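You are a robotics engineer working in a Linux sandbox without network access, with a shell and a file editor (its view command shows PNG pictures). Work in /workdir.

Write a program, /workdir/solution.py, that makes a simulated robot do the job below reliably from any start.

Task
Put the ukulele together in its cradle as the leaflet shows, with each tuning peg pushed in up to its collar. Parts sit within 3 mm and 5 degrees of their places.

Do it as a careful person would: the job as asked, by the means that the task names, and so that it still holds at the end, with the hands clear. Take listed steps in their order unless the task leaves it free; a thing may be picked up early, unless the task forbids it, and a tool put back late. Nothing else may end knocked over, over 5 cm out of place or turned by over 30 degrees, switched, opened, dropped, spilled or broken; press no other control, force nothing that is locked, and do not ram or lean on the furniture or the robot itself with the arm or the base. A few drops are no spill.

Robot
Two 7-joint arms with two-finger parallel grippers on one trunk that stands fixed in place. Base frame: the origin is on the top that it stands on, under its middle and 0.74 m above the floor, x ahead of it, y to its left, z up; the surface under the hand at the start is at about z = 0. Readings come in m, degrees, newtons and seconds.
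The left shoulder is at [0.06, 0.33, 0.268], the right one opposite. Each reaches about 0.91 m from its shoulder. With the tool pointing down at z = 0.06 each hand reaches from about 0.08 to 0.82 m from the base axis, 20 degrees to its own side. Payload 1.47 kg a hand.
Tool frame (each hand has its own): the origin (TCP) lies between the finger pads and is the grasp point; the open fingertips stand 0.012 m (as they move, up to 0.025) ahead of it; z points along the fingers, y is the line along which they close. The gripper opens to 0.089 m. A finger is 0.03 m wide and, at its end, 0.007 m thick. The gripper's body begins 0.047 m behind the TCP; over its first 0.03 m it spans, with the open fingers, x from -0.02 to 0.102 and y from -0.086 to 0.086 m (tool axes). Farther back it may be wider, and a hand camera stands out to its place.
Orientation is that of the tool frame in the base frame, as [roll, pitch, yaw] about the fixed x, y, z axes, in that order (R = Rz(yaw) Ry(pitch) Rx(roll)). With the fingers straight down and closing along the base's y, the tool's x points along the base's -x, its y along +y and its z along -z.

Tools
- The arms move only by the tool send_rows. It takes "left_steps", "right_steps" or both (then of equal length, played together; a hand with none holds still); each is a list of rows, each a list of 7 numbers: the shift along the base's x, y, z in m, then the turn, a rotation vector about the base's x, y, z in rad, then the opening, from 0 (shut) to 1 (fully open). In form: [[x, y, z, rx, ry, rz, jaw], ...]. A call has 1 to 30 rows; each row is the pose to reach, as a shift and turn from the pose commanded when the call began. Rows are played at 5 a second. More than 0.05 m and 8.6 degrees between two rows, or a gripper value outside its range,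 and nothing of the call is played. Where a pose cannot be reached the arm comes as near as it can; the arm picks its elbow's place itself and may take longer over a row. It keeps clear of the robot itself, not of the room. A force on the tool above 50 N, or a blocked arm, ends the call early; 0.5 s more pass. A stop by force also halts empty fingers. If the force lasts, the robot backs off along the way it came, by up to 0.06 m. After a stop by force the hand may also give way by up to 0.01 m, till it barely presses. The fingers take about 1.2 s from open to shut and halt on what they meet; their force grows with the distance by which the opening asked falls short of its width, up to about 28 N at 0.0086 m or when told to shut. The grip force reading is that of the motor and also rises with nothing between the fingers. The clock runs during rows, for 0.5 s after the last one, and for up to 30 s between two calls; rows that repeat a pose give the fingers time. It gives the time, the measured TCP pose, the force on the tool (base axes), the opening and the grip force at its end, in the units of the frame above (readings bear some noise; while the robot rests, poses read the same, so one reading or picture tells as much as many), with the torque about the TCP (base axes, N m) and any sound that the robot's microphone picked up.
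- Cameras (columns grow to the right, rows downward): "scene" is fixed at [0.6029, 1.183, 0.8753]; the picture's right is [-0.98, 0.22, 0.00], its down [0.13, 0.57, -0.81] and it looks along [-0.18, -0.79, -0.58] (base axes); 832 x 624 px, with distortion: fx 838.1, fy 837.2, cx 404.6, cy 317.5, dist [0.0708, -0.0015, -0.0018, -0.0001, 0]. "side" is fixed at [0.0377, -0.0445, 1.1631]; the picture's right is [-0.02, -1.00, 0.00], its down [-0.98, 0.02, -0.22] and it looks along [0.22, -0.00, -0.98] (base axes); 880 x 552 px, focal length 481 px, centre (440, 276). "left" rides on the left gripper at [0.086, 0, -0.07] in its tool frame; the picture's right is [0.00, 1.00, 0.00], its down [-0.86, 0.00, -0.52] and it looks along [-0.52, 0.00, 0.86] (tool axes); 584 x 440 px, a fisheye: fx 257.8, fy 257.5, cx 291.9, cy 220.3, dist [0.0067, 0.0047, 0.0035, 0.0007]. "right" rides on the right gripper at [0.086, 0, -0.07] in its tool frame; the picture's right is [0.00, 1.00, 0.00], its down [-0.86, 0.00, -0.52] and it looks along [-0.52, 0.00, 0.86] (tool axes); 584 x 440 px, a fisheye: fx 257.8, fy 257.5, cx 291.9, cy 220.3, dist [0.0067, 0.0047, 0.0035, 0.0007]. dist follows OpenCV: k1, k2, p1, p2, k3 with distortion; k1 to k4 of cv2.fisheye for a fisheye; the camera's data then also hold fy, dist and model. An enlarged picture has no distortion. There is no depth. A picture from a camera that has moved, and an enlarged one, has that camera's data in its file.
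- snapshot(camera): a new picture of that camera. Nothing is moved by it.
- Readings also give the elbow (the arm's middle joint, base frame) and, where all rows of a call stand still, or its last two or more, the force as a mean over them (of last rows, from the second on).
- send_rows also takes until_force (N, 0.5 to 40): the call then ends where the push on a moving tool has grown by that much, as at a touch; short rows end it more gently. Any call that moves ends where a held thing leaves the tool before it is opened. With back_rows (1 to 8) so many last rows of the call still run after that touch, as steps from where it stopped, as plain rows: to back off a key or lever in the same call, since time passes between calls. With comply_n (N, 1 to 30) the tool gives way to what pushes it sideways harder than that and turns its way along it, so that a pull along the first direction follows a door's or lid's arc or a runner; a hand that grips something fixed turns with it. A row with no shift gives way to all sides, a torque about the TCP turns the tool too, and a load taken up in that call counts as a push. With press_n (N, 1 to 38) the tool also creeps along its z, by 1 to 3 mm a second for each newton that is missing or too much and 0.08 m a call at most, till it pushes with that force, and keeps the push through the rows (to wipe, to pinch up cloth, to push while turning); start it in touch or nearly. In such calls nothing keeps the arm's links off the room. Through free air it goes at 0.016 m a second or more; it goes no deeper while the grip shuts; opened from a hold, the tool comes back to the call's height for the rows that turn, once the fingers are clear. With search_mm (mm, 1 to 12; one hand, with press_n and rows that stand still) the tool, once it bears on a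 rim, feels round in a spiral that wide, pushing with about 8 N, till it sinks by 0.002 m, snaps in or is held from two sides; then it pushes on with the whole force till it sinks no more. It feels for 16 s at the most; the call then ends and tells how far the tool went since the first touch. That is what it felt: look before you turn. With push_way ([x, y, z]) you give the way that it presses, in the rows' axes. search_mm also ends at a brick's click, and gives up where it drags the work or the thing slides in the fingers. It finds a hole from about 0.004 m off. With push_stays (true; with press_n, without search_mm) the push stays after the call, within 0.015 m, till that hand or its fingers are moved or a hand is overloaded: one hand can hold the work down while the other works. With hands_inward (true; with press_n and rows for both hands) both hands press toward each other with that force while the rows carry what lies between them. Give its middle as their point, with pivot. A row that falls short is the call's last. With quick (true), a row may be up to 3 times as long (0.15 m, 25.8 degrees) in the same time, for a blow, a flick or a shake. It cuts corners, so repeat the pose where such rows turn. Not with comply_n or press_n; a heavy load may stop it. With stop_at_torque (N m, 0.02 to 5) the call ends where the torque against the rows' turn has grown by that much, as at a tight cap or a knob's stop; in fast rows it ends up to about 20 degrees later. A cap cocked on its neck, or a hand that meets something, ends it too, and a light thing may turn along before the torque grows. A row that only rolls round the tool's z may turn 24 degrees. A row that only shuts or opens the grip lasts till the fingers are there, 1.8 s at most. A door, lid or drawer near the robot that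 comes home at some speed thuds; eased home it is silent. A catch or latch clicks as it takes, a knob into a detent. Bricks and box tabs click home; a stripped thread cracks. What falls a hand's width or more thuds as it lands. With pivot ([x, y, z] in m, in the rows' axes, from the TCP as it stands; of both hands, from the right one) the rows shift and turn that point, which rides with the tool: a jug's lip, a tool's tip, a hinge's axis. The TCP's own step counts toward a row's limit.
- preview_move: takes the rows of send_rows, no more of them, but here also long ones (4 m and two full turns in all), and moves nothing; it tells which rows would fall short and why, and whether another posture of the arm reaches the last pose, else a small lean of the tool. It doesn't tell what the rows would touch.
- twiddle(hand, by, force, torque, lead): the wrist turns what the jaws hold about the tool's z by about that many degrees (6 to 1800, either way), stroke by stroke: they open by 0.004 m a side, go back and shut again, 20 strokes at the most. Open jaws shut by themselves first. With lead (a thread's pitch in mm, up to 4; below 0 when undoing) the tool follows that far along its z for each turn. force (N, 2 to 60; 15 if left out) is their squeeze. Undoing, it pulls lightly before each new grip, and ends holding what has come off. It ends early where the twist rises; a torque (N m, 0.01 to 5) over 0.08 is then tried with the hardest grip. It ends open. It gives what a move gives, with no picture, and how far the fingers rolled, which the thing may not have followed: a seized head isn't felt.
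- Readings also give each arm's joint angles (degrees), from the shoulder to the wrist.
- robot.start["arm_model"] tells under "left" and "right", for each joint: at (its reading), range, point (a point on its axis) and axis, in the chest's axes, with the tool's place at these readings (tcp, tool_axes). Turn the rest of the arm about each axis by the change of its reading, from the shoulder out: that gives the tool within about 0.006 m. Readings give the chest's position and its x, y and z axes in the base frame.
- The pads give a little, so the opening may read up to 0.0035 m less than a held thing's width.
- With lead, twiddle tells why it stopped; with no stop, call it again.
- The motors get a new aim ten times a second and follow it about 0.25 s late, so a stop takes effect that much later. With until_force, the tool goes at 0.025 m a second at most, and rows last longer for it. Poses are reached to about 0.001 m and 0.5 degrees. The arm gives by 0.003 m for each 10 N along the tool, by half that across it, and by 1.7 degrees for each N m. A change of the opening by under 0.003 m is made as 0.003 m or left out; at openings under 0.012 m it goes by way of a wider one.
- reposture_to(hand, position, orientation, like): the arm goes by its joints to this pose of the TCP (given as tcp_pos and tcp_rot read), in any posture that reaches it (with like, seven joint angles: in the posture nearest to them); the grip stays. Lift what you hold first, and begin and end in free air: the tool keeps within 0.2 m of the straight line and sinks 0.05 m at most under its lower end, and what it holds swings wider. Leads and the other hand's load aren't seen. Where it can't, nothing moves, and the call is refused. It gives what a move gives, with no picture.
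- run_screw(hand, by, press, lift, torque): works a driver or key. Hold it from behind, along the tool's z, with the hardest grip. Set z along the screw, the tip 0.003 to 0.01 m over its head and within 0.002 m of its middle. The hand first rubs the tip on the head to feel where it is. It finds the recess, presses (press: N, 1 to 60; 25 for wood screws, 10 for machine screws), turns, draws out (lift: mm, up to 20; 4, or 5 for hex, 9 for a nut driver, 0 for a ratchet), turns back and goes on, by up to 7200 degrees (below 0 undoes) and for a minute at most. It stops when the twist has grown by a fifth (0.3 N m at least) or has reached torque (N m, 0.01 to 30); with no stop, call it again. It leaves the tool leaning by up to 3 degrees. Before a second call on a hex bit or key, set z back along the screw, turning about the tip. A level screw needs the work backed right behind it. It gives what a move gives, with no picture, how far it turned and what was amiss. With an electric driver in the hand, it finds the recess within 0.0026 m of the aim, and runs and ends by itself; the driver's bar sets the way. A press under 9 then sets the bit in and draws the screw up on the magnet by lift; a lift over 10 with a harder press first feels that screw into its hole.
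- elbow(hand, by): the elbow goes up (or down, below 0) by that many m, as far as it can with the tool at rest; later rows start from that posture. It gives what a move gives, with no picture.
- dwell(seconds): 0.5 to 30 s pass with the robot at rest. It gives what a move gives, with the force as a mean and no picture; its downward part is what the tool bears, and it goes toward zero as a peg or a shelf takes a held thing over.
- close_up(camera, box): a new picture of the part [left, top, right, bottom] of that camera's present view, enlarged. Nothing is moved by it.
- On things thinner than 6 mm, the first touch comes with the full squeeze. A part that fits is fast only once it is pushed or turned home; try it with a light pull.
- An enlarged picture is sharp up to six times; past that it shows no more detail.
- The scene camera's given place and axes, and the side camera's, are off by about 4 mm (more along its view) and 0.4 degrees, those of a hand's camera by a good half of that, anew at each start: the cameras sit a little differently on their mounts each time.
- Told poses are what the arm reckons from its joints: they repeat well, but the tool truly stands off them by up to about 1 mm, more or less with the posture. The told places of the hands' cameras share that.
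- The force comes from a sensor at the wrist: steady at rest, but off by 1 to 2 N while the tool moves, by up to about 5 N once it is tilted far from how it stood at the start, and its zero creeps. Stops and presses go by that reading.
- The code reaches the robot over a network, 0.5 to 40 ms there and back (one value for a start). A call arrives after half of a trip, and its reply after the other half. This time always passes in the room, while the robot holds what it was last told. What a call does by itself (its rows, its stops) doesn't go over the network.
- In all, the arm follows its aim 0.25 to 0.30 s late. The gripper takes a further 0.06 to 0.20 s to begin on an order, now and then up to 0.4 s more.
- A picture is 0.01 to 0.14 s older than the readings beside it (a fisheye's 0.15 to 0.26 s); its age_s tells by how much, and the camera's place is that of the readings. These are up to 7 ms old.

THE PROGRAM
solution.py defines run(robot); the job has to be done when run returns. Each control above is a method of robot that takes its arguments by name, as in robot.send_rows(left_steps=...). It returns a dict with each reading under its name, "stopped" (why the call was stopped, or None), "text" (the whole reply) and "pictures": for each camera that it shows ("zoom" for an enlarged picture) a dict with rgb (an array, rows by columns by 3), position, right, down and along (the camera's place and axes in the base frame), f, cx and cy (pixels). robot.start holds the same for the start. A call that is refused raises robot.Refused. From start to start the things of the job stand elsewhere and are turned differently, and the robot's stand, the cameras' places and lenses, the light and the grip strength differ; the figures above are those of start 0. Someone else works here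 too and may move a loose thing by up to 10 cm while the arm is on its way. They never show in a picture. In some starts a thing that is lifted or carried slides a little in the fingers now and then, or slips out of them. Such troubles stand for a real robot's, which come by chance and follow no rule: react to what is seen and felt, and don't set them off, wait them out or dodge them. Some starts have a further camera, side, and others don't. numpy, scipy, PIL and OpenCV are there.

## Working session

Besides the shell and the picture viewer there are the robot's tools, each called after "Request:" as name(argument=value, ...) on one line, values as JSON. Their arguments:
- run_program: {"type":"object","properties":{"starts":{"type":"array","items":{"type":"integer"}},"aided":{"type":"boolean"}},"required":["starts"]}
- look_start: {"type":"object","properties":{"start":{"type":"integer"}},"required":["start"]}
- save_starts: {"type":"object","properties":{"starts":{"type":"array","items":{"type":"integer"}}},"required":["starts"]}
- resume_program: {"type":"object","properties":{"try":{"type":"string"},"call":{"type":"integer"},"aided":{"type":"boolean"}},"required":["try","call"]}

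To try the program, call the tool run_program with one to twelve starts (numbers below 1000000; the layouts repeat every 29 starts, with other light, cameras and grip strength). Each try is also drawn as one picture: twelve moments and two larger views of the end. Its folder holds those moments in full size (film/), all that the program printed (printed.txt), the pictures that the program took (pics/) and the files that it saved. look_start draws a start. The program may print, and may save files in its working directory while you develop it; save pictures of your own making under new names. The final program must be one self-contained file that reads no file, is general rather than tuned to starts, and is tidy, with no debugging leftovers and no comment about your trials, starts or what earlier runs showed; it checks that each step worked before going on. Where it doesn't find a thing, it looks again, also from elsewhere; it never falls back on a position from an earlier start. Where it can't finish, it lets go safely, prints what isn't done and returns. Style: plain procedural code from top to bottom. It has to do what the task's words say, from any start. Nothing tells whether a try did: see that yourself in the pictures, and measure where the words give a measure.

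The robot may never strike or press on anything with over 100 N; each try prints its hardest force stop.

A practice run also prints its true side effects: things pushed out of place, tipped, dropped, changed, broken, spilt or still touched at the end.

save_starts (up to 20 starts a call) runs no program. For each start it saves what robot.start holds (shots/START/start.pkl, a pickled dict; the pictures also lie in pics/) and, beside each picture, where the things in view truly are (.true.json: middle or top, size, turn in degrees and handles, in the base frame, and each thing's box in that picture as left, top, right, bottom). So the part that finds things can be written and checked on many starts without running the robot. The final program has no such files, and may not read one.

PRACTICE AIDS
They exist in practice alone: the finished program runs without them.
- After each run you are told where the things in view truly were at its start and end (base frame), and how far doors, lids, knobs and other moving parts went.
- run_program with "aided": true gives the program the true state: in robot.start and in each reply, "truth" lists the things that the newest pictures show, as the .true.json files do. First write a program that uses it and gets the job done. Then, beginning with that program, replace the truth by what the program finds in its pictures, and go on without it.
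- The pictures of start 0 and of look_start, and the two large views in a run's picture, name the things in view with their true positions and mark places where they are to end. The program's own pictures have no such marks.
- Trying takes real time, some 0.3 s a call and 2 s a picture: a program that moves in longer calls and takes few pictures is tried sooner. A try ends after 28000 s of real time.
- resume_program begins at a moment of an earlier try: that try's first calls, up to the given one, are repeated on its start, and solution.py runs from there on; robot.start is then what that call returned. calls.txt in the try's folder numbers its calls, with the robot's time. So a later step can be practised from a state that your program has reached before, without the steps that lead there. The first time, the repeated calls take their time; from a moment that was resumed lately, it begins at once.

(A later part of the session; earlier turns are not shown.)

```bash
cd /workdir && cat src/d_fit.py src/d_look.py src/e_arm.py
```

```text
# ---------------------------------------------------------------- fitting edges

def pixels(view, points):
    """Where base-frame points lie in an undistorted picture."""
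    local = apply(inv(view.pose), points)
    return view.f * local[..., :2] / np.maximum(local[..., 2:], 1e-4) + view.centre


def in_picture(view, spots, margin=2):
    size = np.array(view.image.shape[1::-1])
    return np.all((spots > margin) & (spots < size - 1 - margin), axis=-1)


def colours_at(image, spots):
    spots = spots.astype(np.float32)
    return cv2.remap(image, spots[..., 0], spots[..., 1], cv2.INTER_LINEAR, borderMode=cv2.BORDER_REPLICATE)


def pierces(planes, eye, points):
    """Which lines from the points to the eye pass through a convex solid."""
    height = points @ planes[:, :3].T + planes[:, 3] + 0.05 * MM
    slope = (eye - points) @ planes[:, :3].T
    crossing = -height / np.where(slope == 0, 1e-12, slope)
    enters = np.where(slope < 0, crossing, 0).max(axis=1, initial=0)
    return enters < np.where(slope >= 0, crossing, 1).min(axis=1, initial=1)


def hidden_by(screens, eye, points):
    """Which of the points are hidden from the eye by the screens, each a model with its pose."""
    hidden = np.zeros(len(points), bool)
    for model, pose in screens:
        own_eye, own_points = apply(inv(pose), eye), apply(inv(pose), points)
        near = np.flatnonzero(pierces(model.box, own_eye, own_points))
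        for planes in model.solids if len(near) else []:
            if np.max(planes[:, :3] @ own_eye + planes[:, 3]) > 0:
                hidden[near] |= pierces(planes, own_eye, own_points[near])
    return hidden


def visible_edges(model, pose, view, screens=()):
    """Indices of the model's edge points that the view should show."""
    eye = view.pose[:3, 3]
    sight = unit(apply(inv(pose), eye) - model.point)
    first, second = np.sum(sight * model.first, axis=1), np.sum(sight * model.second, axis=1)
    shown = np.where(model.smooth, first * second < 0, np.maximum(first, second) > 0.03)
    shown &= np.abs(np.sum(sight * model.way, axis=1)) < 0.97
    points = apply(pose, model.point)
    index = np.flatnonzero(shown & in_picture(view, pixels(view, points), 4))
    return index[~hidden_by([(model, pose), *view.screens, *screens], eye, points[index])]


def find_edges(model, pose, view, index, reach):
    """Search across the model's edges, up to reach metres to either side.

    Gives the edge points, the direction in which each was searched, how far that
    way the picture's edge lies, how clear it is (0 to 1) and the size of a pixel.
    """
    points = apply(pose, model.point[index])
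    ways = model.way[index] @ pose[:3, :3].T
    across = unit(np.cross(ways, points - view.pose[:3, 3]))
    spots = pixels(view, points)
    tangent = unit(pixels(view, points + ways * 1e-4) - spots)
    normal = tangent[:, ::-1] * [1, -1]
    pixel = 1e-4 / (np.sum((pixels(view, points + across * 1e-4) - spots) * normal, axis=1) + 1e-9)
    span = max(reach / np.median(np.abs(pixel)), 2.5)
    stride = max(0.7, span / 24)
    steps = np.arange(-int(span / stride) - 2, int(span / stride) + 3) * stride
    lanes = spots[:, None] + steps[None, :, None] * normal[:, None]
    profile = sum(colours_at(view.image, lanes + side * tangent[:, None]) for side in (-2, -1, 0, 1, 2)) / 5
    change = profile[:, 2:] - profile[:, :-2]
    lighter = np.sum((model.lighter[index] @ pose[:3, :3].T) * across, axis=1) * pixel
    contrast = norm(change) * (lighter[:, None] * change.sum(axis=2) >= 0)
    before, peak, after = contrast[:, :-2], contrast[:, 1:-1], contrast[:, 2:]
    clarity = np.where((peak >= before) & (peak > after), peak ** 2 / (peak ** 2 + view.grain ** 2), 0)
    merit = clarity * peak ** 0.25 * np.exp(-1.5 * (steps[2:-2] / span) ** 2)
    best = np.arange(len(index)), merit.argmax(axis=1)
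    curve = np.minimum(before[best] - 2 * peak[best] + after[best], -1e-6)
    fine = np.clip(0.5 * (before[best] - after[best]) / curve, -1, 1)
    return points, across, (steps[2:-2][best[1]] + fine * stride) * pixel, clarity[best], np.abs(pixel)


def edge_equations(model, pose, view, index, reach, centre):
    """Weighted linear equations for the nudge about a centre that lays the model on the picture's edges."""
    points, across, offset, clarity, pixel = find_edges(model, pose, view, index, reach)
    scale = np.maximum(0.3 * reach, 0.6 * pixel)
    weight = clarity / np.sqrt(1 + (offset / scale) ** 4) / (2 * scale)
    return np.c_[across, np.cross(points - centre, across)] * weight[:, None], offset * weight


def edge_score(model, pose, views, screens=()):
    """The share of the model's visible edges that the pictures confirm; edges of a rare direction count more."""
    confirmed, expected = 0.0, 0.0
    for view in views:
        index = visible_edges(model, pose, view, screens)
        if len(index):
            _, _, offset, clarity, pixel = find_edges(model, pose, view, index, 0.5 * MM)
            confirmed += model.weight[index] @ (clarity * np.exp(-(offset / np.maximum(0.4 * MM, 1.1 * pixel)) ** 2))
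            expected += model.weight[index].sum()
    return confirmed / max(expected, 40)


def altered(record, **changes):
    return Record(**{**vars(record), **changes})


def guess_of(model, pose, doubt, frame=None):
    """A pose to be refined. doubt is its spread along and about the axes of a frame, by default at its middle."""
    frame = shift(*apply(pose, model.point.mean(axis=0))) if frame is None else frame
    return Record(model=model, pose=pose, doubt=doubt, frame=frame, anchor=inv(pose) @ frame, score=0.0)


def fit(guesses, views, screens=(), reach=1.5):
    """The guesses, refined together on the pictures' edges, each with its edge score.

    The views of a second arm may be a little off as a whole; that error is fitted too.
    """
    frame = guesses[-1].frame
    error = guess_of(None, np.eye(4), spread(1, 0.15), frame)
    guesses = [altered(guess) for guess in guesses]
    unknowns, pairs = [*guesses, error], list(itertools.product(range(len(guesses)), range(len(views))))
    belief = block_diag(*[np.kron(np.eye(2), frame[:3, :3].T) / each.doubt[:, None] for each in unknowns])

    def corrected(view):
        return view if view.arm is views[0].arm else altered(view, pose=error.pose @ view.pose)

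    def hiding(guess):
        return [*screens, *[(other.model, other.pose) for other in guesses if other is not guess]]

    for radius in np.geomspace(reach, 0.35, 2 + int(np.log2(reach / 0.35) * 1.5)) * MM:
        shown = [visible_edges(guesses[i].model, guesses[i].pose, corrected(views[j]), hiding(guesses[i])) for i, j in pairs]
        for _ in range(3):
            system = [(belief, belief @ np.concatenate([step_between(each.pose @ each.anchor, frame) for each in unknowns]))]
            for (i, j), index in zip(pairs, shown):
                if len(index):
                    rows, sides = edge_equations(guesses[i].model, guesses[i].pose, corrected(views[j]), index, radius, frame[:3, 3])
                    moved = np.eye(len(unknowns))[i] - np.eye(len(unknowns))[-1] * (views[j].arm is not views[0].arm)
                    system.append((np.kron(moved, rows), sides))
            rows, sides = (np.concatenate(column) for column in zip(*system))
            for each, step in zip(unknowns, np.linalg.lstsq(rows, sides, rcond=None)[0].reshape(-1, 6)):
                each.pose = nudged(each.pose @ each.anchor, step) @ inv(each.anchor)
    for guess in guesses:
        guess.score = edge_score(guess.model, guess.pose, map(corrected, views), hiding(guess))
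    return guesses


def edge_field(colours):
    """For each pixel a complex number: twice the angle of the colour gradient, and its clarity from 0 to 1."""
    down, right = np.gradient(np.log(colours + 4), axis=(0, 1))
    doubled = (right + 1j * down) ** 2
    return doubled.sum(axis=2) / (np.abs(doubled).sum(axis=2) + 0.03 ** 2)


def rough_fit(guess, views, screens=(), rounds=12):
    """The guess, moved by a random search to where its edges run along the pictures', with its score."""
    chance, model, probes = np.random.default_rng(0), guess.model, []
    for view in views:
        index = visible_edges(model, guess.pose, view, screens)
        if len(index) > 20:
            running = np.cumsum(model.weight[index])
            index = index[np.searchsorted(running, np.linspace(0, running[-1], 80))]
        shrink = max(1, round(0.7 * MM * view.f / norm((guess.frame - view.pose)[:3, 3])))
        if shrink not in view.fields:
            small = cv2.GaussianBlur(view.image, (0, 0), shrink - 0.6)[::shrink, ::shrink]
            view.fields[shrink] = edge_field(small) * view.open[::shrink, ::shrink]
        points = np.vstack([model.point[index], model.point[index] + 1e-4 * model.way[index]])
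        probes.append((view, shrink, apply(inv(guess.anchor), points)))
    steps = np.zeros((10, 6))
    for reach in np.geomspace(1.2, 0.2, rounds):
        jumps = chance.normal(size=(140, 6)) * (chance.random((140, 6)) < 0.5) * chance.uniform(0.3, 1, (140, 1))
        steps = np.vstack([steps, np.repeat(steps, 14, axis=0) + reach * jumps])
        shifts, turns = np.split(steps * guess.doubt, 2, axis=1)
        turns, scores = Rotation.from_rotvec(turns).as_matrix(), np.zeros(len(steps))
        for view, shrink, points in probes:
            moved = apply(guess.frame, points @ turns.transpose(0, 2, 1) + shifts[:, None])
            spots, ahead = np.split(pixels(view, moved) / shrink, 2, axis=1)
            tangent, field = (ahead - spots) @ [1, 1j] + 1e-12, view.fields[shrink]
            columns, rows = np.clip(spots + 0.5, 0, np.array(field.shape[::-1]) - 1).astype(int).transpose(2, 0, 1)
            scores -= (field[rows, columns] * tangent.conj() / tangent).real.sum(axis=1)
        scores = scores / max(60, sum(len(probe[2]) / 2 for probe in probes)) - 0.005 * norm(steps) ** 2
        steps = steps[np.argsort(-scores)[:10]]
    pose = guess.frame @ nudged(np.eye(4), steps[0] * guess.doubt) @ inv(guess.anchor)
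    return altered(guess, pose=pose, score=scores.max())


# ---------------------------------------------------------------- finding things

def tint(colours):
    red, green, blue = np.moveaxis(np.log(colours + 4), -1, 0)
    return np.stack([red - green, green - blue, (red + green + blue) / 3], axis=-1)


def table_tint(image):
    tints = tint(image[::4, ::4]).reshape(-1, 3)
    return np.median(tints[(np.abs(tints[:, 0] + tints[:, 1]) < 0.3) & (tints[:, 2] < 5.1)], axis=0)


def likeness(view, colours, colour):
    middle, width = np.float32(colour)
    return np.exp(-0.5 * np.sum(((tint(colours) - view.table - middle) / width) ** 2, axis=-1))


def laid_flat(view, height, cell):
    """The picture as it falls on a level plane: the grid's corner, its colours, and which cells it shows."""
    eye, (rows, columns) = view.pose[:3, 3], view.image.shape[:2]
    lens = np.array([[view.f, 0, view.centre[0]], [0, view.f, view.centre[1]], [0, 0, 1]]) @ view.pose[:3, :3].T
    rays = np.array(corners((0, columns), (0, rows), [1])) @ np.linalg.inv(lens).T
    ends = eye[:2] + (eye[2] - height) * np.clip(rays[:, :2] / np.maximum(-rays[:, 2:], 0.01), -0.9, 0.9)
    corner, size = ends.min(axis=0), (np.ptp(ends, axis=0) / cell + 9).astype(int).tolist()
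    plane = lens @ np.c_[np.eye(3)[:, :2] * cell, [*corner, height] - eye]
    image = cv2.GaussianBlur(view.image, (0, 0), max(0.3, 0.6 * cell * view.f / (eye[2] - height)))
    flags = cv2.INTER_LINEAR | cv2.WARP_INVERSE_MAP
    seen = cv2.warpPerspective(view.open, plane, size, flags=flags)
    return corner, cv2.warpPerspective(image, plane, size, flags=flags, borderMode=cv2.BORDER_REPLICATE), seen


def plan_of(kind, lie):
    """A thing's plan view in complex numbers: its height, edge points with their weights, and its coloured patch.

    Beyond the thing's ends the weights are reversed, since its long edges must stop there.
    """
    model = kind.model
    first, second = model.first @ lie[2, :3], model.second @ lie[2, :3]
    edge, way = apply(lie, model.point), model.way @ lie[:3, :3].T
    shown = np.where(model.smooth, first * second < 1e-6, np.maximum(first, second) > 0.1) & (np.abs(way[:, 2]) < 0.7)
    height = np.median(edge[shown, 2])
    shown &= np.abs(edge[:, 2] - height) < 8 * MM
    edge, way, patch = edge[shown, :2] @ [1, 1j], way[shown, :2] @ [1, 1j], apply(lie, kind.patch)[:, :2] @ [1, 1j]
    running = np.cumsum(np.sum(np.abs((way[:, None] / way).real) > 0.9, axis=1) ** -0.6)
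    chosen = np.searchsorted(running, np.linspace(0, running[-1], 48, endpoint=False))
    lengthwise = chosen[np.abs(way[chosen].real) > 0.95][::2]
    beyond = [end + 1j * edge[lengthwise].imag for end in (edge.real.min() - 6 * MM, edge.real.max() + 6 * MM)]
    weights = np.r_[-way[chosen] ** 2, np.full(2 * len(lengthwise), 0.7)] / len(chosen)
    return height, np.concatenate([edge[chosen], *beyond]), weights, patch


def sightings(kind, lie, view):
    """Likely poses of a thing that lies so, from the match of its plan view with one picture, as (merit, pose)."""
    height, edge, weights, patch = plan_of(kind, lie)
    cell, anchor = np.clip(kind.size / 90, 1.3 * MM, 3 * MM), patch[len(patch) // 2]
    corner, colours, seen = laid_flat(view, height, cell)
    border = int((1.3 * kind.size + 6 * MM) / cell)
    field = np.pad(seen * edge_field(colours), border)
    alike = np.pad(np.max([likeness(view, colours, colour) for colour in kind.colours], axis=0), border)
    promise = (alike * np.minimum(cv2.blur(np.abs(field), (border // 5, border // 5)), 0.4)).ravel()
    seeds = np.flatnonzero(promise > 0.1)
    best, angle = np.zeros(alike.size, np.float32), np.zeros(alike.size)
    upright = sum((lie @ twin @ inv(lie))[2, 2] > 0.9 for twin in kind.twins)
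    for yaw in np.arange(0, 360 / upright, np.clip(cell / kind.size * 200, 2, 7.5)):
        spin = np.exp(1j * yaw * DEG)
        steps = [np.round((places - anchor) * spin / cell) for places in (patch[::2], edge)]
        inside, rim = [(step.imag * alike.shape[1] + step.real).astype(int) for step in steps]
        stencil = np.conj(weights * spin ** 2).astype(np.complex64)
        tried = seeds[(field.take(seeds[:, None] + rim[::5]) @ stencil[::5]).real > 0.04]
        merit = (field.take(tried[:, None] + rim) @ stencil).real + 0.5 * alike.take(tried[:, None] + inside).mean(axis=1)
        better = merit > best[tried]
        best[tried[better]], angle[tried[better]] = merit[better], yaw
    peaks = np.flatnonzero((best == cv2.dilate(best.reshape(alike.shape), np.ones((7, 7))).ravel()) & (best > 0.55))
    places = corner + cell * (np.c_[peaks % alike.shape[1], peaks // alike.shape[1]] - border)
    return [(best[peak], shift(*place) @ turn("z", angle[peak]) @ shift(-anchor.real, -anchor.imag) @ lie)
            for peak, place in zip(peaks, places)]


def views_of(point, views, screens):
    """The views that show a point, the closest first."""
    showing = [view for view in views if in_picture(view, pixels(view, point), 12)
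               and not hidden_by([*view.screens, *screens], view.pose[:3, 3], point[None])[0]]
    return sorted(showing, key=lambda view: norm(point - view.pose[:3, 3]) / view.f)


def colour_score(kind, pose, views):
    """How well each of the thing's colours shows in the view that suits it best."""
    patches = [(view, colours_at(view.image, pixels(view, apply(pose, kind.patch))[None])) for view in views]
    return np.prod([max(likeness(view, patch, colour).mean() for view, patch in patches) for colour in kind.colours])


def unexplained(view, screens):
    """The view with the edges of known things struck out."""
    rest = view.open.copy()
    for model, pose in screens:
        index = visible_edges(model, pose, view, [screen for screen in screens if screen[1] is not pose])
        columns, rows = np.round(pixels(view, apply(pose, model.point[index]))).astype(int).T
        rest[rows, columns] = 0
    return altered(view, open=cv2.erode(rest, np.ones((5, 5))), fields={})


def search(kind, views, screens, floors=(0,), tries=60):
    """The places where the pictures may show a thing of this kind, best first, as (score, pose)."""
    views = [unexplained(view, screens) for view in views]
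    seen = [(merit, pose, view) for view in views for lie in kind.lies for floor in floors
            for merit, pose in sightings(kind, shift_mm(z=floor) @ lie, view)]
    checked, found = [], []
    for _, pose, view in sorted(seen, key=lambda entry: -entry[0]):
        patch = apply(pose, kind.patch)
        top = np.r_[patch.mean(axis=0)[:2], patch[:, 2].max() + 3 * MM]
        if len(checked) == tries or any(np.abs(patch - other).max() < 3 * MM for other in checked):
            continue
        if views_of(top, [view], screens):
            checked.append(patch)
            near = views_of(top, views, screens)
            guess = rough_fit(guess_of(kind.model, pose, spread((3, 3, 5), (8, 8, 3))), near[:4], screens, rounds=8)
            pose, score = guess.pose, guess.score
            sunk = max(0, -apply(pose, kind.hull)[:, 2].min() / MM - 3)
            found.append((score * (min(len(near), 3) / 3 * colour_score(kind, pose, near)) ** 0.25 - 0.03 * sunk, pose))
    distinct = []
    for score, pose in sorted(found, key=lambda entry: -entry[0]):
        if all(norm(apply(pose, kind.middle) - apply(other, kind.middle)) > 18 * MM for _, other in distinct):
            distinct.append((score, pose))
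    return distinct


def calibrate(model, expected, views):
    """The correction of a hand camera's mount, and the pose of the model, on which its views agree."""
    unknown, sights = np.zeros(12), []

    def seen_from(view, unknown):
        return view.pose @ inv(view.told @ nudged(np.eye(4), unknown[:6])) @ nudged(expected, unknown[6:])

    def misfit(unknown):
        errors = np.concatenate([rows @ step_between(pose, seen_from(view, unknown)) for view, pose, rows in sights])
        return np.r_[errors / (1 + errors ** 2) ** 0.3, unknown / np.r_[spread(3, 0.3), spread((9, 9, 0.5), (0.1, 0.1, 3))]]

    for doubt in spread(4, (1, 1, 1.5)), spread(2, 0.5):
        sights.clear()
        for view in views:
            guess = guess_of(model, seen_from(view, unknown), doubt)
            fits = [fit([start], [view])[0] for start in (guess, rough_fit(guess, [view], rounds=25))]
            pose = max(fits, key=lambda each: each.score).pose
            rows = edge_equations(model, pose, view, visible_edges(model, pose, view), 0.5 * MM, pose[:3, 3])[0]
            sights.append((view, pose, rows * edge_score(model, pose, [view]) ** 4))
        unknown = least_squares(misfit, unknown, x_scale=1e-3).x
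    return nudged(np.eye(4), unknown[:6]), nudged(expected, unknown[6:])


# ---------------------------------------------------------------- the arms

UPPER_ARM = np.array([0.0525, 0.0, 0.293])
FOREARM = np.array([-0.0775, 0.0, 0.3425])
WRIST_TO_TOOL = np.array([-0.076, 0.0, 0.247])
JOINT_MARGINS = np.array([12, 4, 12, 4, 15, 4, 8])
FULL_OPENING = 89.0
POINTING_DOWN = np.diag([-1.0, 1.0, -1.0, 1.0])


def spins(axis, angles):
    return Rotation.from_rotvec(np.outer(angles, np.eye(3)["xyz".index(axis)])).as_matrix()


def wrapped(angles):
    return (angles + np.pi) % (2 * np.pi) - np.pi


def link_frames(arm, joints):
    """Axes of shoulder, forearm, wrist and tool, and the places of elbow, wrist and tool."""
    q = (np.atleast_2d(joints) * arm.signs * DEG).T
    shoulder = spins("z", q[0]) @ spins("y", q[1])
    upper = shoulder @ spins("z", q[2])
    fore = upper @ spins("y", q[3])
    hand = fore @ spins("z", q[4]) @ spins("y", q[5])
    elbow = arm.shoulder + upper @ UPPER_ARM
    wrist = elbow + fore @ FOREARM
    return (shoulder, fore, hand, hand @ spins("z", q[6] + np.pi)), (elbow, wrist, wrist + hand @ WRIST_TO_TOOL)


def postures(arm, pose, spacing):
    """Sets of joint angles, in degrees, that put the tool at the pose."""
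    q7 = np.arange(-172, 173, spacing) * DEG
    hand = pose[:3, :3] @ spins("z", -q7 - np.pi)
    reach = (pose[:3, 3] - arm.shoulder) @ hand - WRIST_TO_TOOL
    cosine = (norm(reach) ** 2 - UPPER_ARM @ UPPER_ARM - FOREARM @ FOREARM) / (2 * norm(UPPER_ARM) * norm(FOREARM))
    q4 = np.arccos(np.clip(cosine, -1, 1)) + np.arccos(unit(UPPER_ARM) @ unit(FOREARM))
    span = spins("y", -q4) @ UPPER_ARM + FOREARM
    sine = -reach[:, 1] / span[:, 0]
    keep = np.flatnonzero((np.abs(cosine) < 0.96) & (np.abs(sine) < 1))
    if not len(keep):
        return np.zeros((0, 7))
    q5 = np.concatenate([np.arcsin(sine[keep]), np.pi - np.arcsin(sine[keep])])
    q4, q7, hand, reach, span = (value[np.tile(keep, 2)] for value in (q4, q7, hand, reach, span))
    q6 = np.arctan2(span[:, 0] * np.cos(q5), span[:, 2]) - np.arctan2(reach[:, 0], reach[:, 2])
    upper = hand @ spins("y", -q6) @ spins("z", -q5) @ spins("y", -q4)
    q1 = np.arctan2(upper[:, 1, 2], upper[:, 0, 2])
    q2 = np.arccos(np.clip(upper[:, 2, 2], -1, 1))
    q3 = np.arctan2(upper[:, 2, 1], -upper[:, 2, 0])
    joints = np.vstack([np.c_[q1, q2, q3, q4, q5, q6, q7], np.c_[q1 + np.pi, -q2, q3 + np.pi, q4, q5, q6, q7]])
    joints = wrapped(joints * arm.signs) / DEG
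    return joints[np.all((joints > arm.limits[:, 0] + JOINT_MARGINS) & (joints < arm.limits[:, 1] - JOINT_MARGINS), axis=1)]
```

```bash
cd /workdir && cat src/f_room.py src/g_move.py src/h_survey.py
```

```text
# ---------------------------------------------------------------- keeping clear

SAFE_HEIGHT = 0.105
# Balls (x, y, z, radius) that cover the links from the shoulder, from the elbow and from the wrist on.
LINK_BALLS = [np.array(balls) * MM for balls in (
    [(0, 0, 0, 60), (0, 80, 0, 62), (0, 65, 90, 58), (0, 0, 130, 55), (0, 0, 210, 60)],
    [(0, 0, 0, 62), (0, -50, 0, 52), (-78, -30, 60, 62), (-78, 0, 130, 50), (-78, 0, 200, 50), (-78, 20, 270, 55)],
    [(0, 0, 0, 52), (0, 40, 0, 45), (-76, 0, -23, 50), (-76, 0, 37, 48), (-76, 0, 87, 48), (-76, 0, 127, 50)])]


def fingertip(opening):
    """How far the fingertips stand ahead of the TCP, in mm; the fingers swing on links."""
    return np.sqrt(55 ** 2 - (opening / 2 - 9.035) ** 2) - 30.04


@functools.lru_cache(maxsize=None)
def gripper_model(width, spare=0.0, margin=0.0):
    """The gripper in its tool frame, with the room its fingers sweep as they open from width by spare mm a side."""
    tip = max(fingertip(width), fingertip(width + 2 * spare)) + margin
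    root, inner, outer = fingertip(width + 2 * spare) - 38, width / 2 - margin, width / 2 + spare + margin
    pieces = [solid(corners(both(15 + margin), (side * inner, side * (outer + 7)), [tip])
                    + corners(both(15 + margin), (side * inner, side * (outer + 10)), [root]), False)
              for side in both(1)]
    pieces += [solid(corners(both(19), (side * inner, side * (outer + 17)), [root])
                     + corners(both(19), [side * (outer + 42)], (root - 23, -77))
                     + corners(both(19), [0], (-62, -77)), False) for side in both(1)]
    pieces += [solid(corners(both(20), both(47), [-47]) + corners(both(38), both(50), (-110, -150)), False),
               block((0, 104), both(16), (-125, -53), False), block((-55, 0), both(16), (-110, -72), False)]
    return model_of(pieces)


def stand_model(arms):
    """What is fixed of the robot: the camera pole with its foot and clamp, and the pedestals of the arms."""
    pieces = [turned([(53, 0), (53, 45), (40, 85)], drawn=False), block((-80, 72), both(28), (85, 122), False),
              solid(circle(18, (0, 0, 120)) + circle(18, (-180, 0, 760)), False)]
    return model_of(pieces + [turned([(74, -5), (74, 270)], arm.shoulder * [1, 1, 0] / MM, drawn=False) for arm in arms])


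def distance_to(model, points):
    """How far points in a model's frame lie outside its solids (a little less than the true distance)."""
    listed = points.reshape(-1, 3).T
    distances = [(planes[:, :3] @ listed + planes[:, 3:]).max(axis=0) for planes in model.solids]
    return np.min(distances, axis=0).reshape(points.shape[:-1])


def hand_balls(arm):
    """Balls (centre and radius, in the tool frame) that cover the gripper and its load."""
    half = arm.opening / 2
    balls = [(85, 0, -75, 25), (50, 0, -100, 25), (-35, 0, -90, 25), (0, 0, -75, 45)]
    balls += [ball for side in both(1) for ball in ((0, side * (half + 16), -52, 30), (0, side * (half + 4), 0, 22))]
    balls = np.array(balls) * MM
    if arm.load:
        points = apply(arm.hold, thinned(arm.load.kind.model.skin, 20 * MM))
        balls = np.vstack([balls, np.c_[points, np.full(len(points), 12 * MM)]])
    return balls


def all_balls(arm, joints, hand):
    """Centres, for each set of joints, and radii of the balls that cover the arm's links, then of the hand's."""
    axes, places = link_frames(arm, joints)
    groups = zip([*LINK_BALLS, hand], axes, [arm.shoulder[None], *places])
    centres = [balls[:, :3] @ turning.transpose(0, 2, 1) + place[:, None] for balls, turning, place in groups]
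    return np.concatenate(centres, axis=1), np.vstack([*LINK_BALLS, hand])[:, 3]


def other_arm(cell, arm):
    return cell.arms[arm is cell.arms[0]]


def room_in_walls(cell, centres, radii):
    """How far balls are from the walls, the leaflet and the things on the table."""
    gaps = [centres[..., 2] - 0.065, cell.far[0] - centres[..., 0], centres[..., 1] - cell.near[1]]
    gaps += [distance_to(thing.kind.model, apply(inv(thing.pose), centres)) for thing in named(cell, "leaflet")]
    return (np.min(gaps, axis=0) - radii).min(axis=1)


def room(cell, arm, joints, beside, aloft=False):
    """The clearance of the arm for each set of joints: from the robot itself, and from the room.

    beside lists postures of the other arm. Fingers and load count only where they have to stay aloft.
    """
    other, links = other_arm(cell, arm), slice(None if aloft else sum(map(len, LINK_BALLS)))
    centres, radii = all_balls(arm, joints, hand_balls(arm)[:None if aloft else 4])
    theirs, their_radii = all_balls(other, beside, hand_balls(other))
    apart = cdist(theirs.reshape(-1, 3), centres.reshape(-1, 3)) - np.tile(their_radii, len(theirs))[:, None]
    robot = np.minimum(apart.min(axis=0).reshape(len(centres), -1) - 0.02, distance_to(cell.stand, centres))
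    robot[:, :5] = 1
    robot[:, 10:] = np.minimum(robot[:, 10:], (norm(centres[:, 10:, None] - centres[:, None, :5]) - radii[:5]).min(axis=2))
    return np.array([(robot - radii).min(axis=1), room_in_walls(cell, centres[:, links], radii[links])])


def room_aloft(cell, arm, joints):
    return room(cell, arm, joints, other_arm(cell, arm).joints, True).min(axis=0)


def bend_between(first, second):
    """How different two postures are, in degrees; near the upright, only the sum of joints 1 and 3 counts."""
    change = np.asarray(second) - first
    return norm(np.stack([change[..., 0] + change[..., 2], norm(change * [0.3, 1, 0.3, 1, 1, 1, 1])], axis=-1))


def best_posture(cell, arm, pose, like=None, beside=None, spacing=4):
    """The joint angles that reach the pose most comfortably, as (cost, joints); the cost is infinite if none do."""
    joints = postures(arm, pose, spacing)
    if not len(joints):
        return np.inf, None
    robot, walls = room(cell, arm, joints, other_arm(cell, arm).parked if beside is None else beside)
    # With its forearm rolled over, the arm swings its elbow out by itself, so it needs room for that.
    for rolled in joints[:, 4] > 125, joints[:, 4] < -125:
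        walls[rolled] = walls[rolled].min(initial=1)
    clear = np.minimum(robot, walls)
    cost = np.abs(joints[:, [2, 4]]).sum(axis=1) / 120 + np.maximum(0, joints[:, 3] - 125) / 25
    cost += 2 * (np.abs(joints[:, 4]) > 90) + np.maximum(0, np.abs(joints[:, 6]) - 145) / 30
    cost += np.where(clear < 0.002, np.inf, np.maximum(0, 1.7 - clear / 0.025) ** 2)
    best = np.argmin(cost if like is None else cost + bend_between(like, joints) / 20)
    return cost[best], joints[best]


def way_cost(cell, arm, start, end):
    """What it costs to go straight from one set of joint angles to another; infinite if the way is not clear."""
    clear = room_aloft(cell, arm, np.linspace(start, end, 4 + int(np.abs(end - start).max() / 5)))
    if clear.min() < min(0.015, clear[0] - 0.003, clear[-1] - 0.003):
        return np.inf
    return 1 + np.abs(end - start).max() / 180 + 60 * max(0, min(0.04, clear[0], clear[-1]) - clear.min())


# ---------------------------------------------------------------- moving and looking

CAMERA_AXES = np.array([[0, 1, 0], [-0.856, 0, -0.517], [-0.517, 0, 0.856]])
CAMERA_PLACE = np.array([0.086, 0.0, -0.07])
WIDE_BOX = [157, 0, 427, 270]
# How far off and how high above the work a watching hand may stand, and how far it then leans.
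WATCH_POSTS = [(0.1, 0.08, 25), (0.14, 0.08, 35), (0.12, 0.13, 20), (0.18, 0.12, 35), (0.12, 0.22, 5), (0.2, 0.22, 20)]


def take_readings(cell, reply):
    for arm in cell.arms:
        arm.tool = shift(*reply[arm.name + "_tcp_pos"])
        arm.tool[:3, :3] = Rotation.from_euler("xyz", reply[arm.name + "_tcp_rot"], degrees=True).as_matrix()
        arm.joints = np.array(reply[arm.name + "_joint angles"], float)
        arm.force = np.array(reply[arm.name + "_wrist_force"], float)
        arm.opening = reply[arm.name + "_opening"] / MM
        # The joints move in small steps, so the readings scatter about the pose that was commanded.
        scatter = np.clip(0.75 * step_between(arm.tool, arm.aim), *both(spread(0.5, 0.15)))
        arm.aim = nudged(arm.tool, scatter)
    for arm in cell.arms:
        if arm.load:
            arm.load.pose = arm.tool @ arm.hold
            if arm.opening < arm.least_opening:
                lost, arm.load = arm.load, None
                lost.strayed = True
                raise RuntimeError(f"the {lost.name} slipped out of the fingers")
    return reply.get("stopped")


def send(cell, arm, steps, other_steps=None, **options):
    """Play steps, each a shift and turn from the commanded pose; tells why they were stopped, if they were."""
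    for each, its_steps in (arm, steps), (other_arm(cell, arm), other_steps):
        if its_steps is not None:
            options[each.name + "_steps"] = [[*map(float, step), float(each.jaw / FULL_OPENING)] for step in its_steps]
            each.aim = nudged(each.aim, its_steps[-1])
    return take_readings(cell, cell.robot.send_rows(**options))


def glide(cell, arm, pose, pace=25.0, **options):
    """Move straight to a pose, by pace mm a row."""
    distance, angle = gap(arm.aim, pose)
    count = int(np.clip(np.ceil(max(distance / pace, angle / 6)), 1, 28))
    shares = np.minimum(np.arange(1, count + 3) / count, 1)
    return send(cell, arm, np.outer(shares, step_between(arm.aim, pose)), **options)


def move(cell, arm, pose, pace=25.0):
    stopped = glide(cell, arm, pose, pace)
    if stopped or max(gap(arm.tool, pose)) > 4:
        cell.balked.append((arm, shift(z=-0.04) @ pose, (100, 35)))
        raise RuntimeError(f"the {arm.name} arm did not arrive: {stopped}")


def set_jaw(cell, arm, opening):
    arm.jaw = min(opening, FULL_OPENING)
    send(cell, arm, np.zeros((3, 6)))


def raised(arm, pose):
    """The pose lifted until hand and load pass over all that lies on the table."""
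    balls = hand_balls(arm)
    return shift(z=max(0, SAFE_HEIGHT - np.min(apply(pose, balls[:, :3])[:, 2] - balls[:, 3]))) @ pose


def looking(x, y, z, heading, lean=0):
    """The tool pointing down at a place, with its camera looking toward the heading."""
    return shift(x, y, z) @ turn("z", heading) @ turn("y", -lean) @ POINTING_DOWN


def route(cell, arm, goal):
    """The sets of joint angles by way of which the arm reaches the goal in the clear."""
    if way_cost(cell, arm, arm.joints, goal) < 3:
        return [goal]
    chance = np.random.default_rng(0)
    for count in (12, 50):
        ends = np.where(chance.random((4 * count, 7)) < chance.random((4 * count, 1)), arm.joints, goal)
        stops = ends + (arm.parked - ends) * np.clip(chance.uniform(-0.5, 1.3, ends.shape), 0, 1)
        stops = [arm.joints, goal, *stops[room_aloft(cell, arm, stops) > 0.035][:count]]
        costs = np.zeros((len(stops), len(stops)))
        for i, j in itertools.combinations(range(len(stops)), 2):
            costs[i, j] = way_cost(cell, arm, stops[i], stops[j])
        following = shortest_path(costs, directed=False, indices=1, return_predecessors=True)[1]
        way = [following[0]]
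        while way[-1] > 1:
            way.append(following[way[-1]])
        if way[-1] == 1:
            return [stops[i] for i in way]
    raise RuntimeError(f"the {arm.name} arm has no clear way")


def swing(cell, arm, goal, halvings=3):
    """Go straight to a set of joint angles, in legs that are short enough for reposture_to."""
    (_, _, _, axes), (_, _, places) = link_frames(arm, np.linspace(arm.joints, goal, 20))
    pose = np.r_[np.c_[axes[-1], places[-1]], [[0, 0, 0, 1]]]
    strays = norm(places - np.linspace(places[0], places[-1], 20)).max()
    if strays < 0.15 and places[[0, -1], 2].min() - places[:, 2].min() < 0.035:
        angles = Rotation.from_matrix(axes[-1]).as_euler("xyz", degrees=True)
        with contextlib.suppress(cell.robot.Refused):
            reply = cell.robot.reposture_to(hand=arm.name, position=places[-1].tolist(),
                                            orientation=angles.tolist(), like=goal.tolist())
            arm.aim = pose
            if take_readings(cell, reply):
                raise RuntimeError(f"the {arm.name} arm was stopped on its way")
            return
    if not halvings:
        return move(cell, arm, pose)
    swing(cell, arm, (arm.joints + goal) / 2, halvings - 1)
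    swing(cell, arm, goal, halvings - 1)


def fly(cell, arm, goal):
    """Go to a set of joint angles, over the top of everything on the table."""
    if gap(arm.tool, raised(arm, arm.tool))[0] > 3:
        move(cell, arm, raised(arm, arm.tool))
    for stop in route(cell, arm, goal):
        swing(cell, arm, stop)
    take_readings(cell, cell.robot.dwell(seconds=0.5))


def travel(cell, arm, pose, like=None):
    """Take the tool to a pose, coming from above."""
    comfort, joints = best_posture(cell, arm, raised(arm, pose), like, other_arm(cell, arm).joints, 0.5)
    if comfort == np.inf:
        raise RuntimeError(f"the {arm.name} arm cannot reach")
    if np.abs(joints - arm.joints).max() > 35 or norm((pose - arm.tool)[:2, 3]) > 0.04:
        fly(cell, arm, joints)
    move(cell, arm, pose)


def park(cell, arm):
    """Raise an arm out of the other's way."""
    if np.abs(arm.joints - arm.parked).max() > 5:
        fly(cell, arm, arm.parked)
    if arm.jaw < FULL_OPENING and not arm.load:
        set_jaw(cell, arm, FULL_OPENING)


def watch(cell, arm, points, working):
    """Put a free hand where its camera sees the points across the other hand's line of sight; tells if it could.

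    working is the posture toward which the other arm is going to move meanwhile.
    """
    worker, middle, options = other_arm(cell, arm), points.mean(axis=0), []
    screens = [(gripper_model(round(worker.opening), 0, 2), worker.tool), *screens_for(cell, worker.load)]
    for heading, (distance, height, lean) in itertools.product(range(0, 360, 20), WATCH_POSTS):
        pose = shift(*middle) @ turn("z", heading) @ looking(-distance, 0, height, 0, lean)
        cost, joints = best_posture(cell, arm, pose, beside=[worker.joints, working])
        if cost < 4 and room(cell, arm, joints, [worker.joints, working], True).min() > 0.02:
            hidden = hidden_by(screens, apply(pose, CAMERA_PLACE), points).mean()
            aslant = abs(unit(pose[:2, 0]) @ worker.tool[:2, 0] + 0.3)
            options.append((cost / 3 + 5 * (hidden + distance + height) + aslant, joints))
    for _, joints in sorted(options, key=lambda option: option[0]):
        if way_cost(cell, arm, arm.joints, joints) < 3:
            fly(cell, arm, joints)
            return True
    return False


def picture(cell, arm, points=None):
    """An undistorted view from a hand's camera: a wide one, or one enlarged to hold the points."""
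    box = WIDE_BOX
    if points is not None:
        rays = unit((apply(inv(arm.tool), points) - CAMERA_PLACE) @ CAMERA_AXES.T)
        spots = [292, 220] + 258 * np.arccos(rays[:, 2:]) * unit(rays[:, :2])
        low, high = np.clip([spots.min(axis=0), spots.max(axis=0)], [110, 0], [474, 370])
        half = np.clip(np.max(high - low) / 2 + 14, 45, 165)
        middle = np.clip((low + high) / 2, half, np.subtract([584, 440], half + 0.01))
        box = [*map(float, middle - half), *map(float, middle + half)]
    shot = cell.robot.close_up(camera=arm.name, box=box)["pictures"]["zoom"]
    told = shift(*shot["position"])
    told[:3, :3] = Rotation.from_matrix(np.c_[shot["right"], shot["down"], shot["along"]]).as_matrix()
    image = cv2.GaussianBlur(np.asarray(shot["rgb"], np.float32), (0, 0), 0.7)
    if points is None:
        arm.table = table_tint(image)
    return Record(arm=arm, told=told, pose=told @ arm.mount, f=shot["f"], centre=np.array([shot["cx"], shot["cy"]]) - 0.5,
                  image=image, table=arm.table, grain=4.0, open=np.ones(image.shape[:2], np.float32), fields={},
                  screens=[(gripper_model(round(each.opening), 0, 2), each.tool) for each in cell.arms])


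# ---------------------------------------------------------------- the survey

LOOKOUTS = {"left": [(0.42, 0.1, 180), (0.24, 0.08, 150), (0.3, 0.14, 60), (0.42, 0.42, 180)],
            "right": [(0.45, -0.12, 180), (0.24, -0.1, 210), (0.17, -0.06, 100), (0.52, -0.34, 180), (0.3, -0.42, 160)]}
FLOORS = (0, 9, 63)


def named(cell, name):
    return [thing for thing in cell.things if thing.name == name and not thing.strayed]


def screens_for(cell, *subjects):
    """The models and poses of all known things but the subjects."""
    screens = [(thing.kind.model, thing.pose) for thing in cell.things
               if not thing.strayed and all(thing is not each for each in subjects)]
    return screens + [(CRADLE, body.pose @ shift_mm(z=-1.5)) for body in named(cell, "body")]


def centre_of(thing):
    return apply(thing.pose, thing.kind.middle)


def levelled(pose, height):
    return shift(*pose[:2, 3], height) @ turn("z", np.arctan2(pose[1, 0], pose[0, 0]) / DEG)


def table_shows(views, points):
    """For each view and point, how much the picture looks like bare table there; not a number if it is out of view."""
    shares = []
    for view in views:
        spots = pixels(view, points)
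        alike = likeness(view, colours_at(view.image, spots[None])[0], TABLE)
        shares.append(np.where(in_picture(view, spots) & (spots[:, 1] < 0.93 * len(view.image)), alike, np.nan))
    return np.array(shares)


def measure_table(cell):
    """Note the bare parts of the table and its extent; walls stand along its far and right edges."""
    grid = np.array(corners(np.arange(-0.2, 1.0, 0.01), np.arange(-0.9, 0.9, 0.01), [0]))
    shares = table_shows(cell.views, grid)
    bare = np.nansum(shares, axis=0) > 0.3 * np.isfinite(shares).sum(axis=0)
    bare = cv2.morphologyEx(bare.reshape(120, 180).astype(np.uint8), cv2.MORPH_OPEN, np.ones((5, 5))).ravel() > 0
    cell.near, cell.far = np.percentile(grid[bare, :2], [0.3, 99.7], axis=0)
    cell.bare = grid[np.all(np.isnan(shares), axis=0) < (np.nan_to_num(shares).max(axis=0) > 0.5) & bare]


def sweep(cell):
    """Take fresh views of the whole table."""
    cell.views = []
    for arm in cell.arms:
        park(cell, other_arm(cell, arm))
        for x, y, heading in LOOKOUTS[arm.name]:
            travel(cell, arm, looking(x, y, 0.42, heading))
            cell.views.append(picture(cell, arm))


def circle_over(cell, arms, points):
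    """Views of the points from three sides, taken by whichever of the arms gets there best."""
    tours = []
    for arm in arms:
        stops = []
        for side in (60, 180, 300):
            options = []
            for veer, x, y in itertools.product((0, -25, 25), *[(0, -0.05, 0.05, -0.14, 0.14)] * 2):
                pose = looking(*points.mean(axis=0)[:2] + (x, y), 0.26, side + veer)
                options.append((best_posture(cell, arm, pose)[0] + abs(veer) / 50 + 20 * np.hypot(x, y), pose))
            stops.append(cheapest(options))
        tours.append((sum(cost for cost, _ in stops), arm, stops))
    _, arm, stops = cheapest(tours)
    park(cell, other_arm(cell, arm))
    for _, pose in stops:
        travel(cell, arm, pose)
        cell.views.append(picture(cell, arm, points))
    return cell.views[-len(stops):]


def calibrate_cameras(cell, body):
    for arm in cell.arms[::-1]:
        views = circle_over(cell, [arm], apply(body.pose, body.kind.hull))
        arm.mount, seen = calibrate(BODY_ON_PLATE, body.pose, views)
        body.pose = levelled(seen, body.pose[2, 3])
        for view in cell.views:
            view.pose = view.told @ view.arm.mount
        score = edge_score(BODY_ON_PLATE, seen, views)
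        dbg("calibrated", arm.name, score, pstr(arm.mount), pstr(seen))
        if score < 0.6:
            raise RuntimeError("the body is not where it seemed to be")


def find(cell, things, views, floors=(0,)):
    """Give each of some like things one of the places where the views show such a thing."""
    name, kind, screens = things[0].name, things[0].kind, screens_for(cell, *things)
    found = []
    for score, pose in search(kind, views, screens, floors, tries=12 if kind.size > 0.13 else 60):
        middle = apply(pose, kind.middle)
        misses = sum(other == name and norm(place - middle) < 0.015 for other, place in cell.misses)
        if np.all((cell.near < middle[:2]) & (middle[:2] < cell.far)):
            found.append((score - 0.12 * misses, pose))
    found.sort(key=lambda entry: -entry[0])
    dbg("found", name, [(round(float(score), 2), (apply(pose, kind.middle) / MM).round().tolist()) for score, pose in found[:len(things) + 1]])
    for thing, (score, pose) in zip(things, found):
        if score > 0.3:
            thing.pose, thing.strayed = pose if thing.host else levelled(pose, kind.lies[0][2, 3]), False
            guess = guess_of(kind.model, thing.pose, spread(2, 3) if thing.host else spread((3, 3, 0.2), (0.1, 0.1, 2)))
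            thing.pose = fit([guess], views_of(centre_of(thing), views, ())[:5] or views, screens, 3)[0].pose


def survey(cell):
    """Look over the whole table, calibrate the hand cameras on the body, and note where everything lies."""
    sweep(cell)
    measure_table(cell)
    dbg("table", cell.near, cell.far)
    for name in KINDS:
        things, views = [thing for thing in cell.things if thing.name == name], cell.views
        for rack in named(cell, "rack") if name == "peg" else ():
            views = circle_over(cell, cell.arms, apply(rack.pose, rack.kind.hull * 1.3))
        find(cell, things, views)
        if name == "body":
            calibrate_cameras(cell, *things)


def find_again(cell, thing):
    """Look for a thing near where it was last, then all over the table; it may also lie on the ukulele."""
    if thing.pose is not None:
        around = centre_of(thing) * [1, 1, 0] + corners(both(0.12), both(0.12), [0])
        find(cell, [thing], circle_over(cell, cell.arms, around), FLOORS)
    if thing.strayed:
        sweep(cell)
        find(cell, [thing], cell.views, FLOORS)
    if thing.strayed:
        raise RuntimeError(f"the {thing.name} is nowhere to be seen")


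def miss(cell, thing, message):
    """Note that a thing is not where it was thought to be, and give up the present attempt."""
    thing.strayed = True
    cell.misses.append((thing.name, centre_of(thing)))
    raise RuntimeError(message)
```

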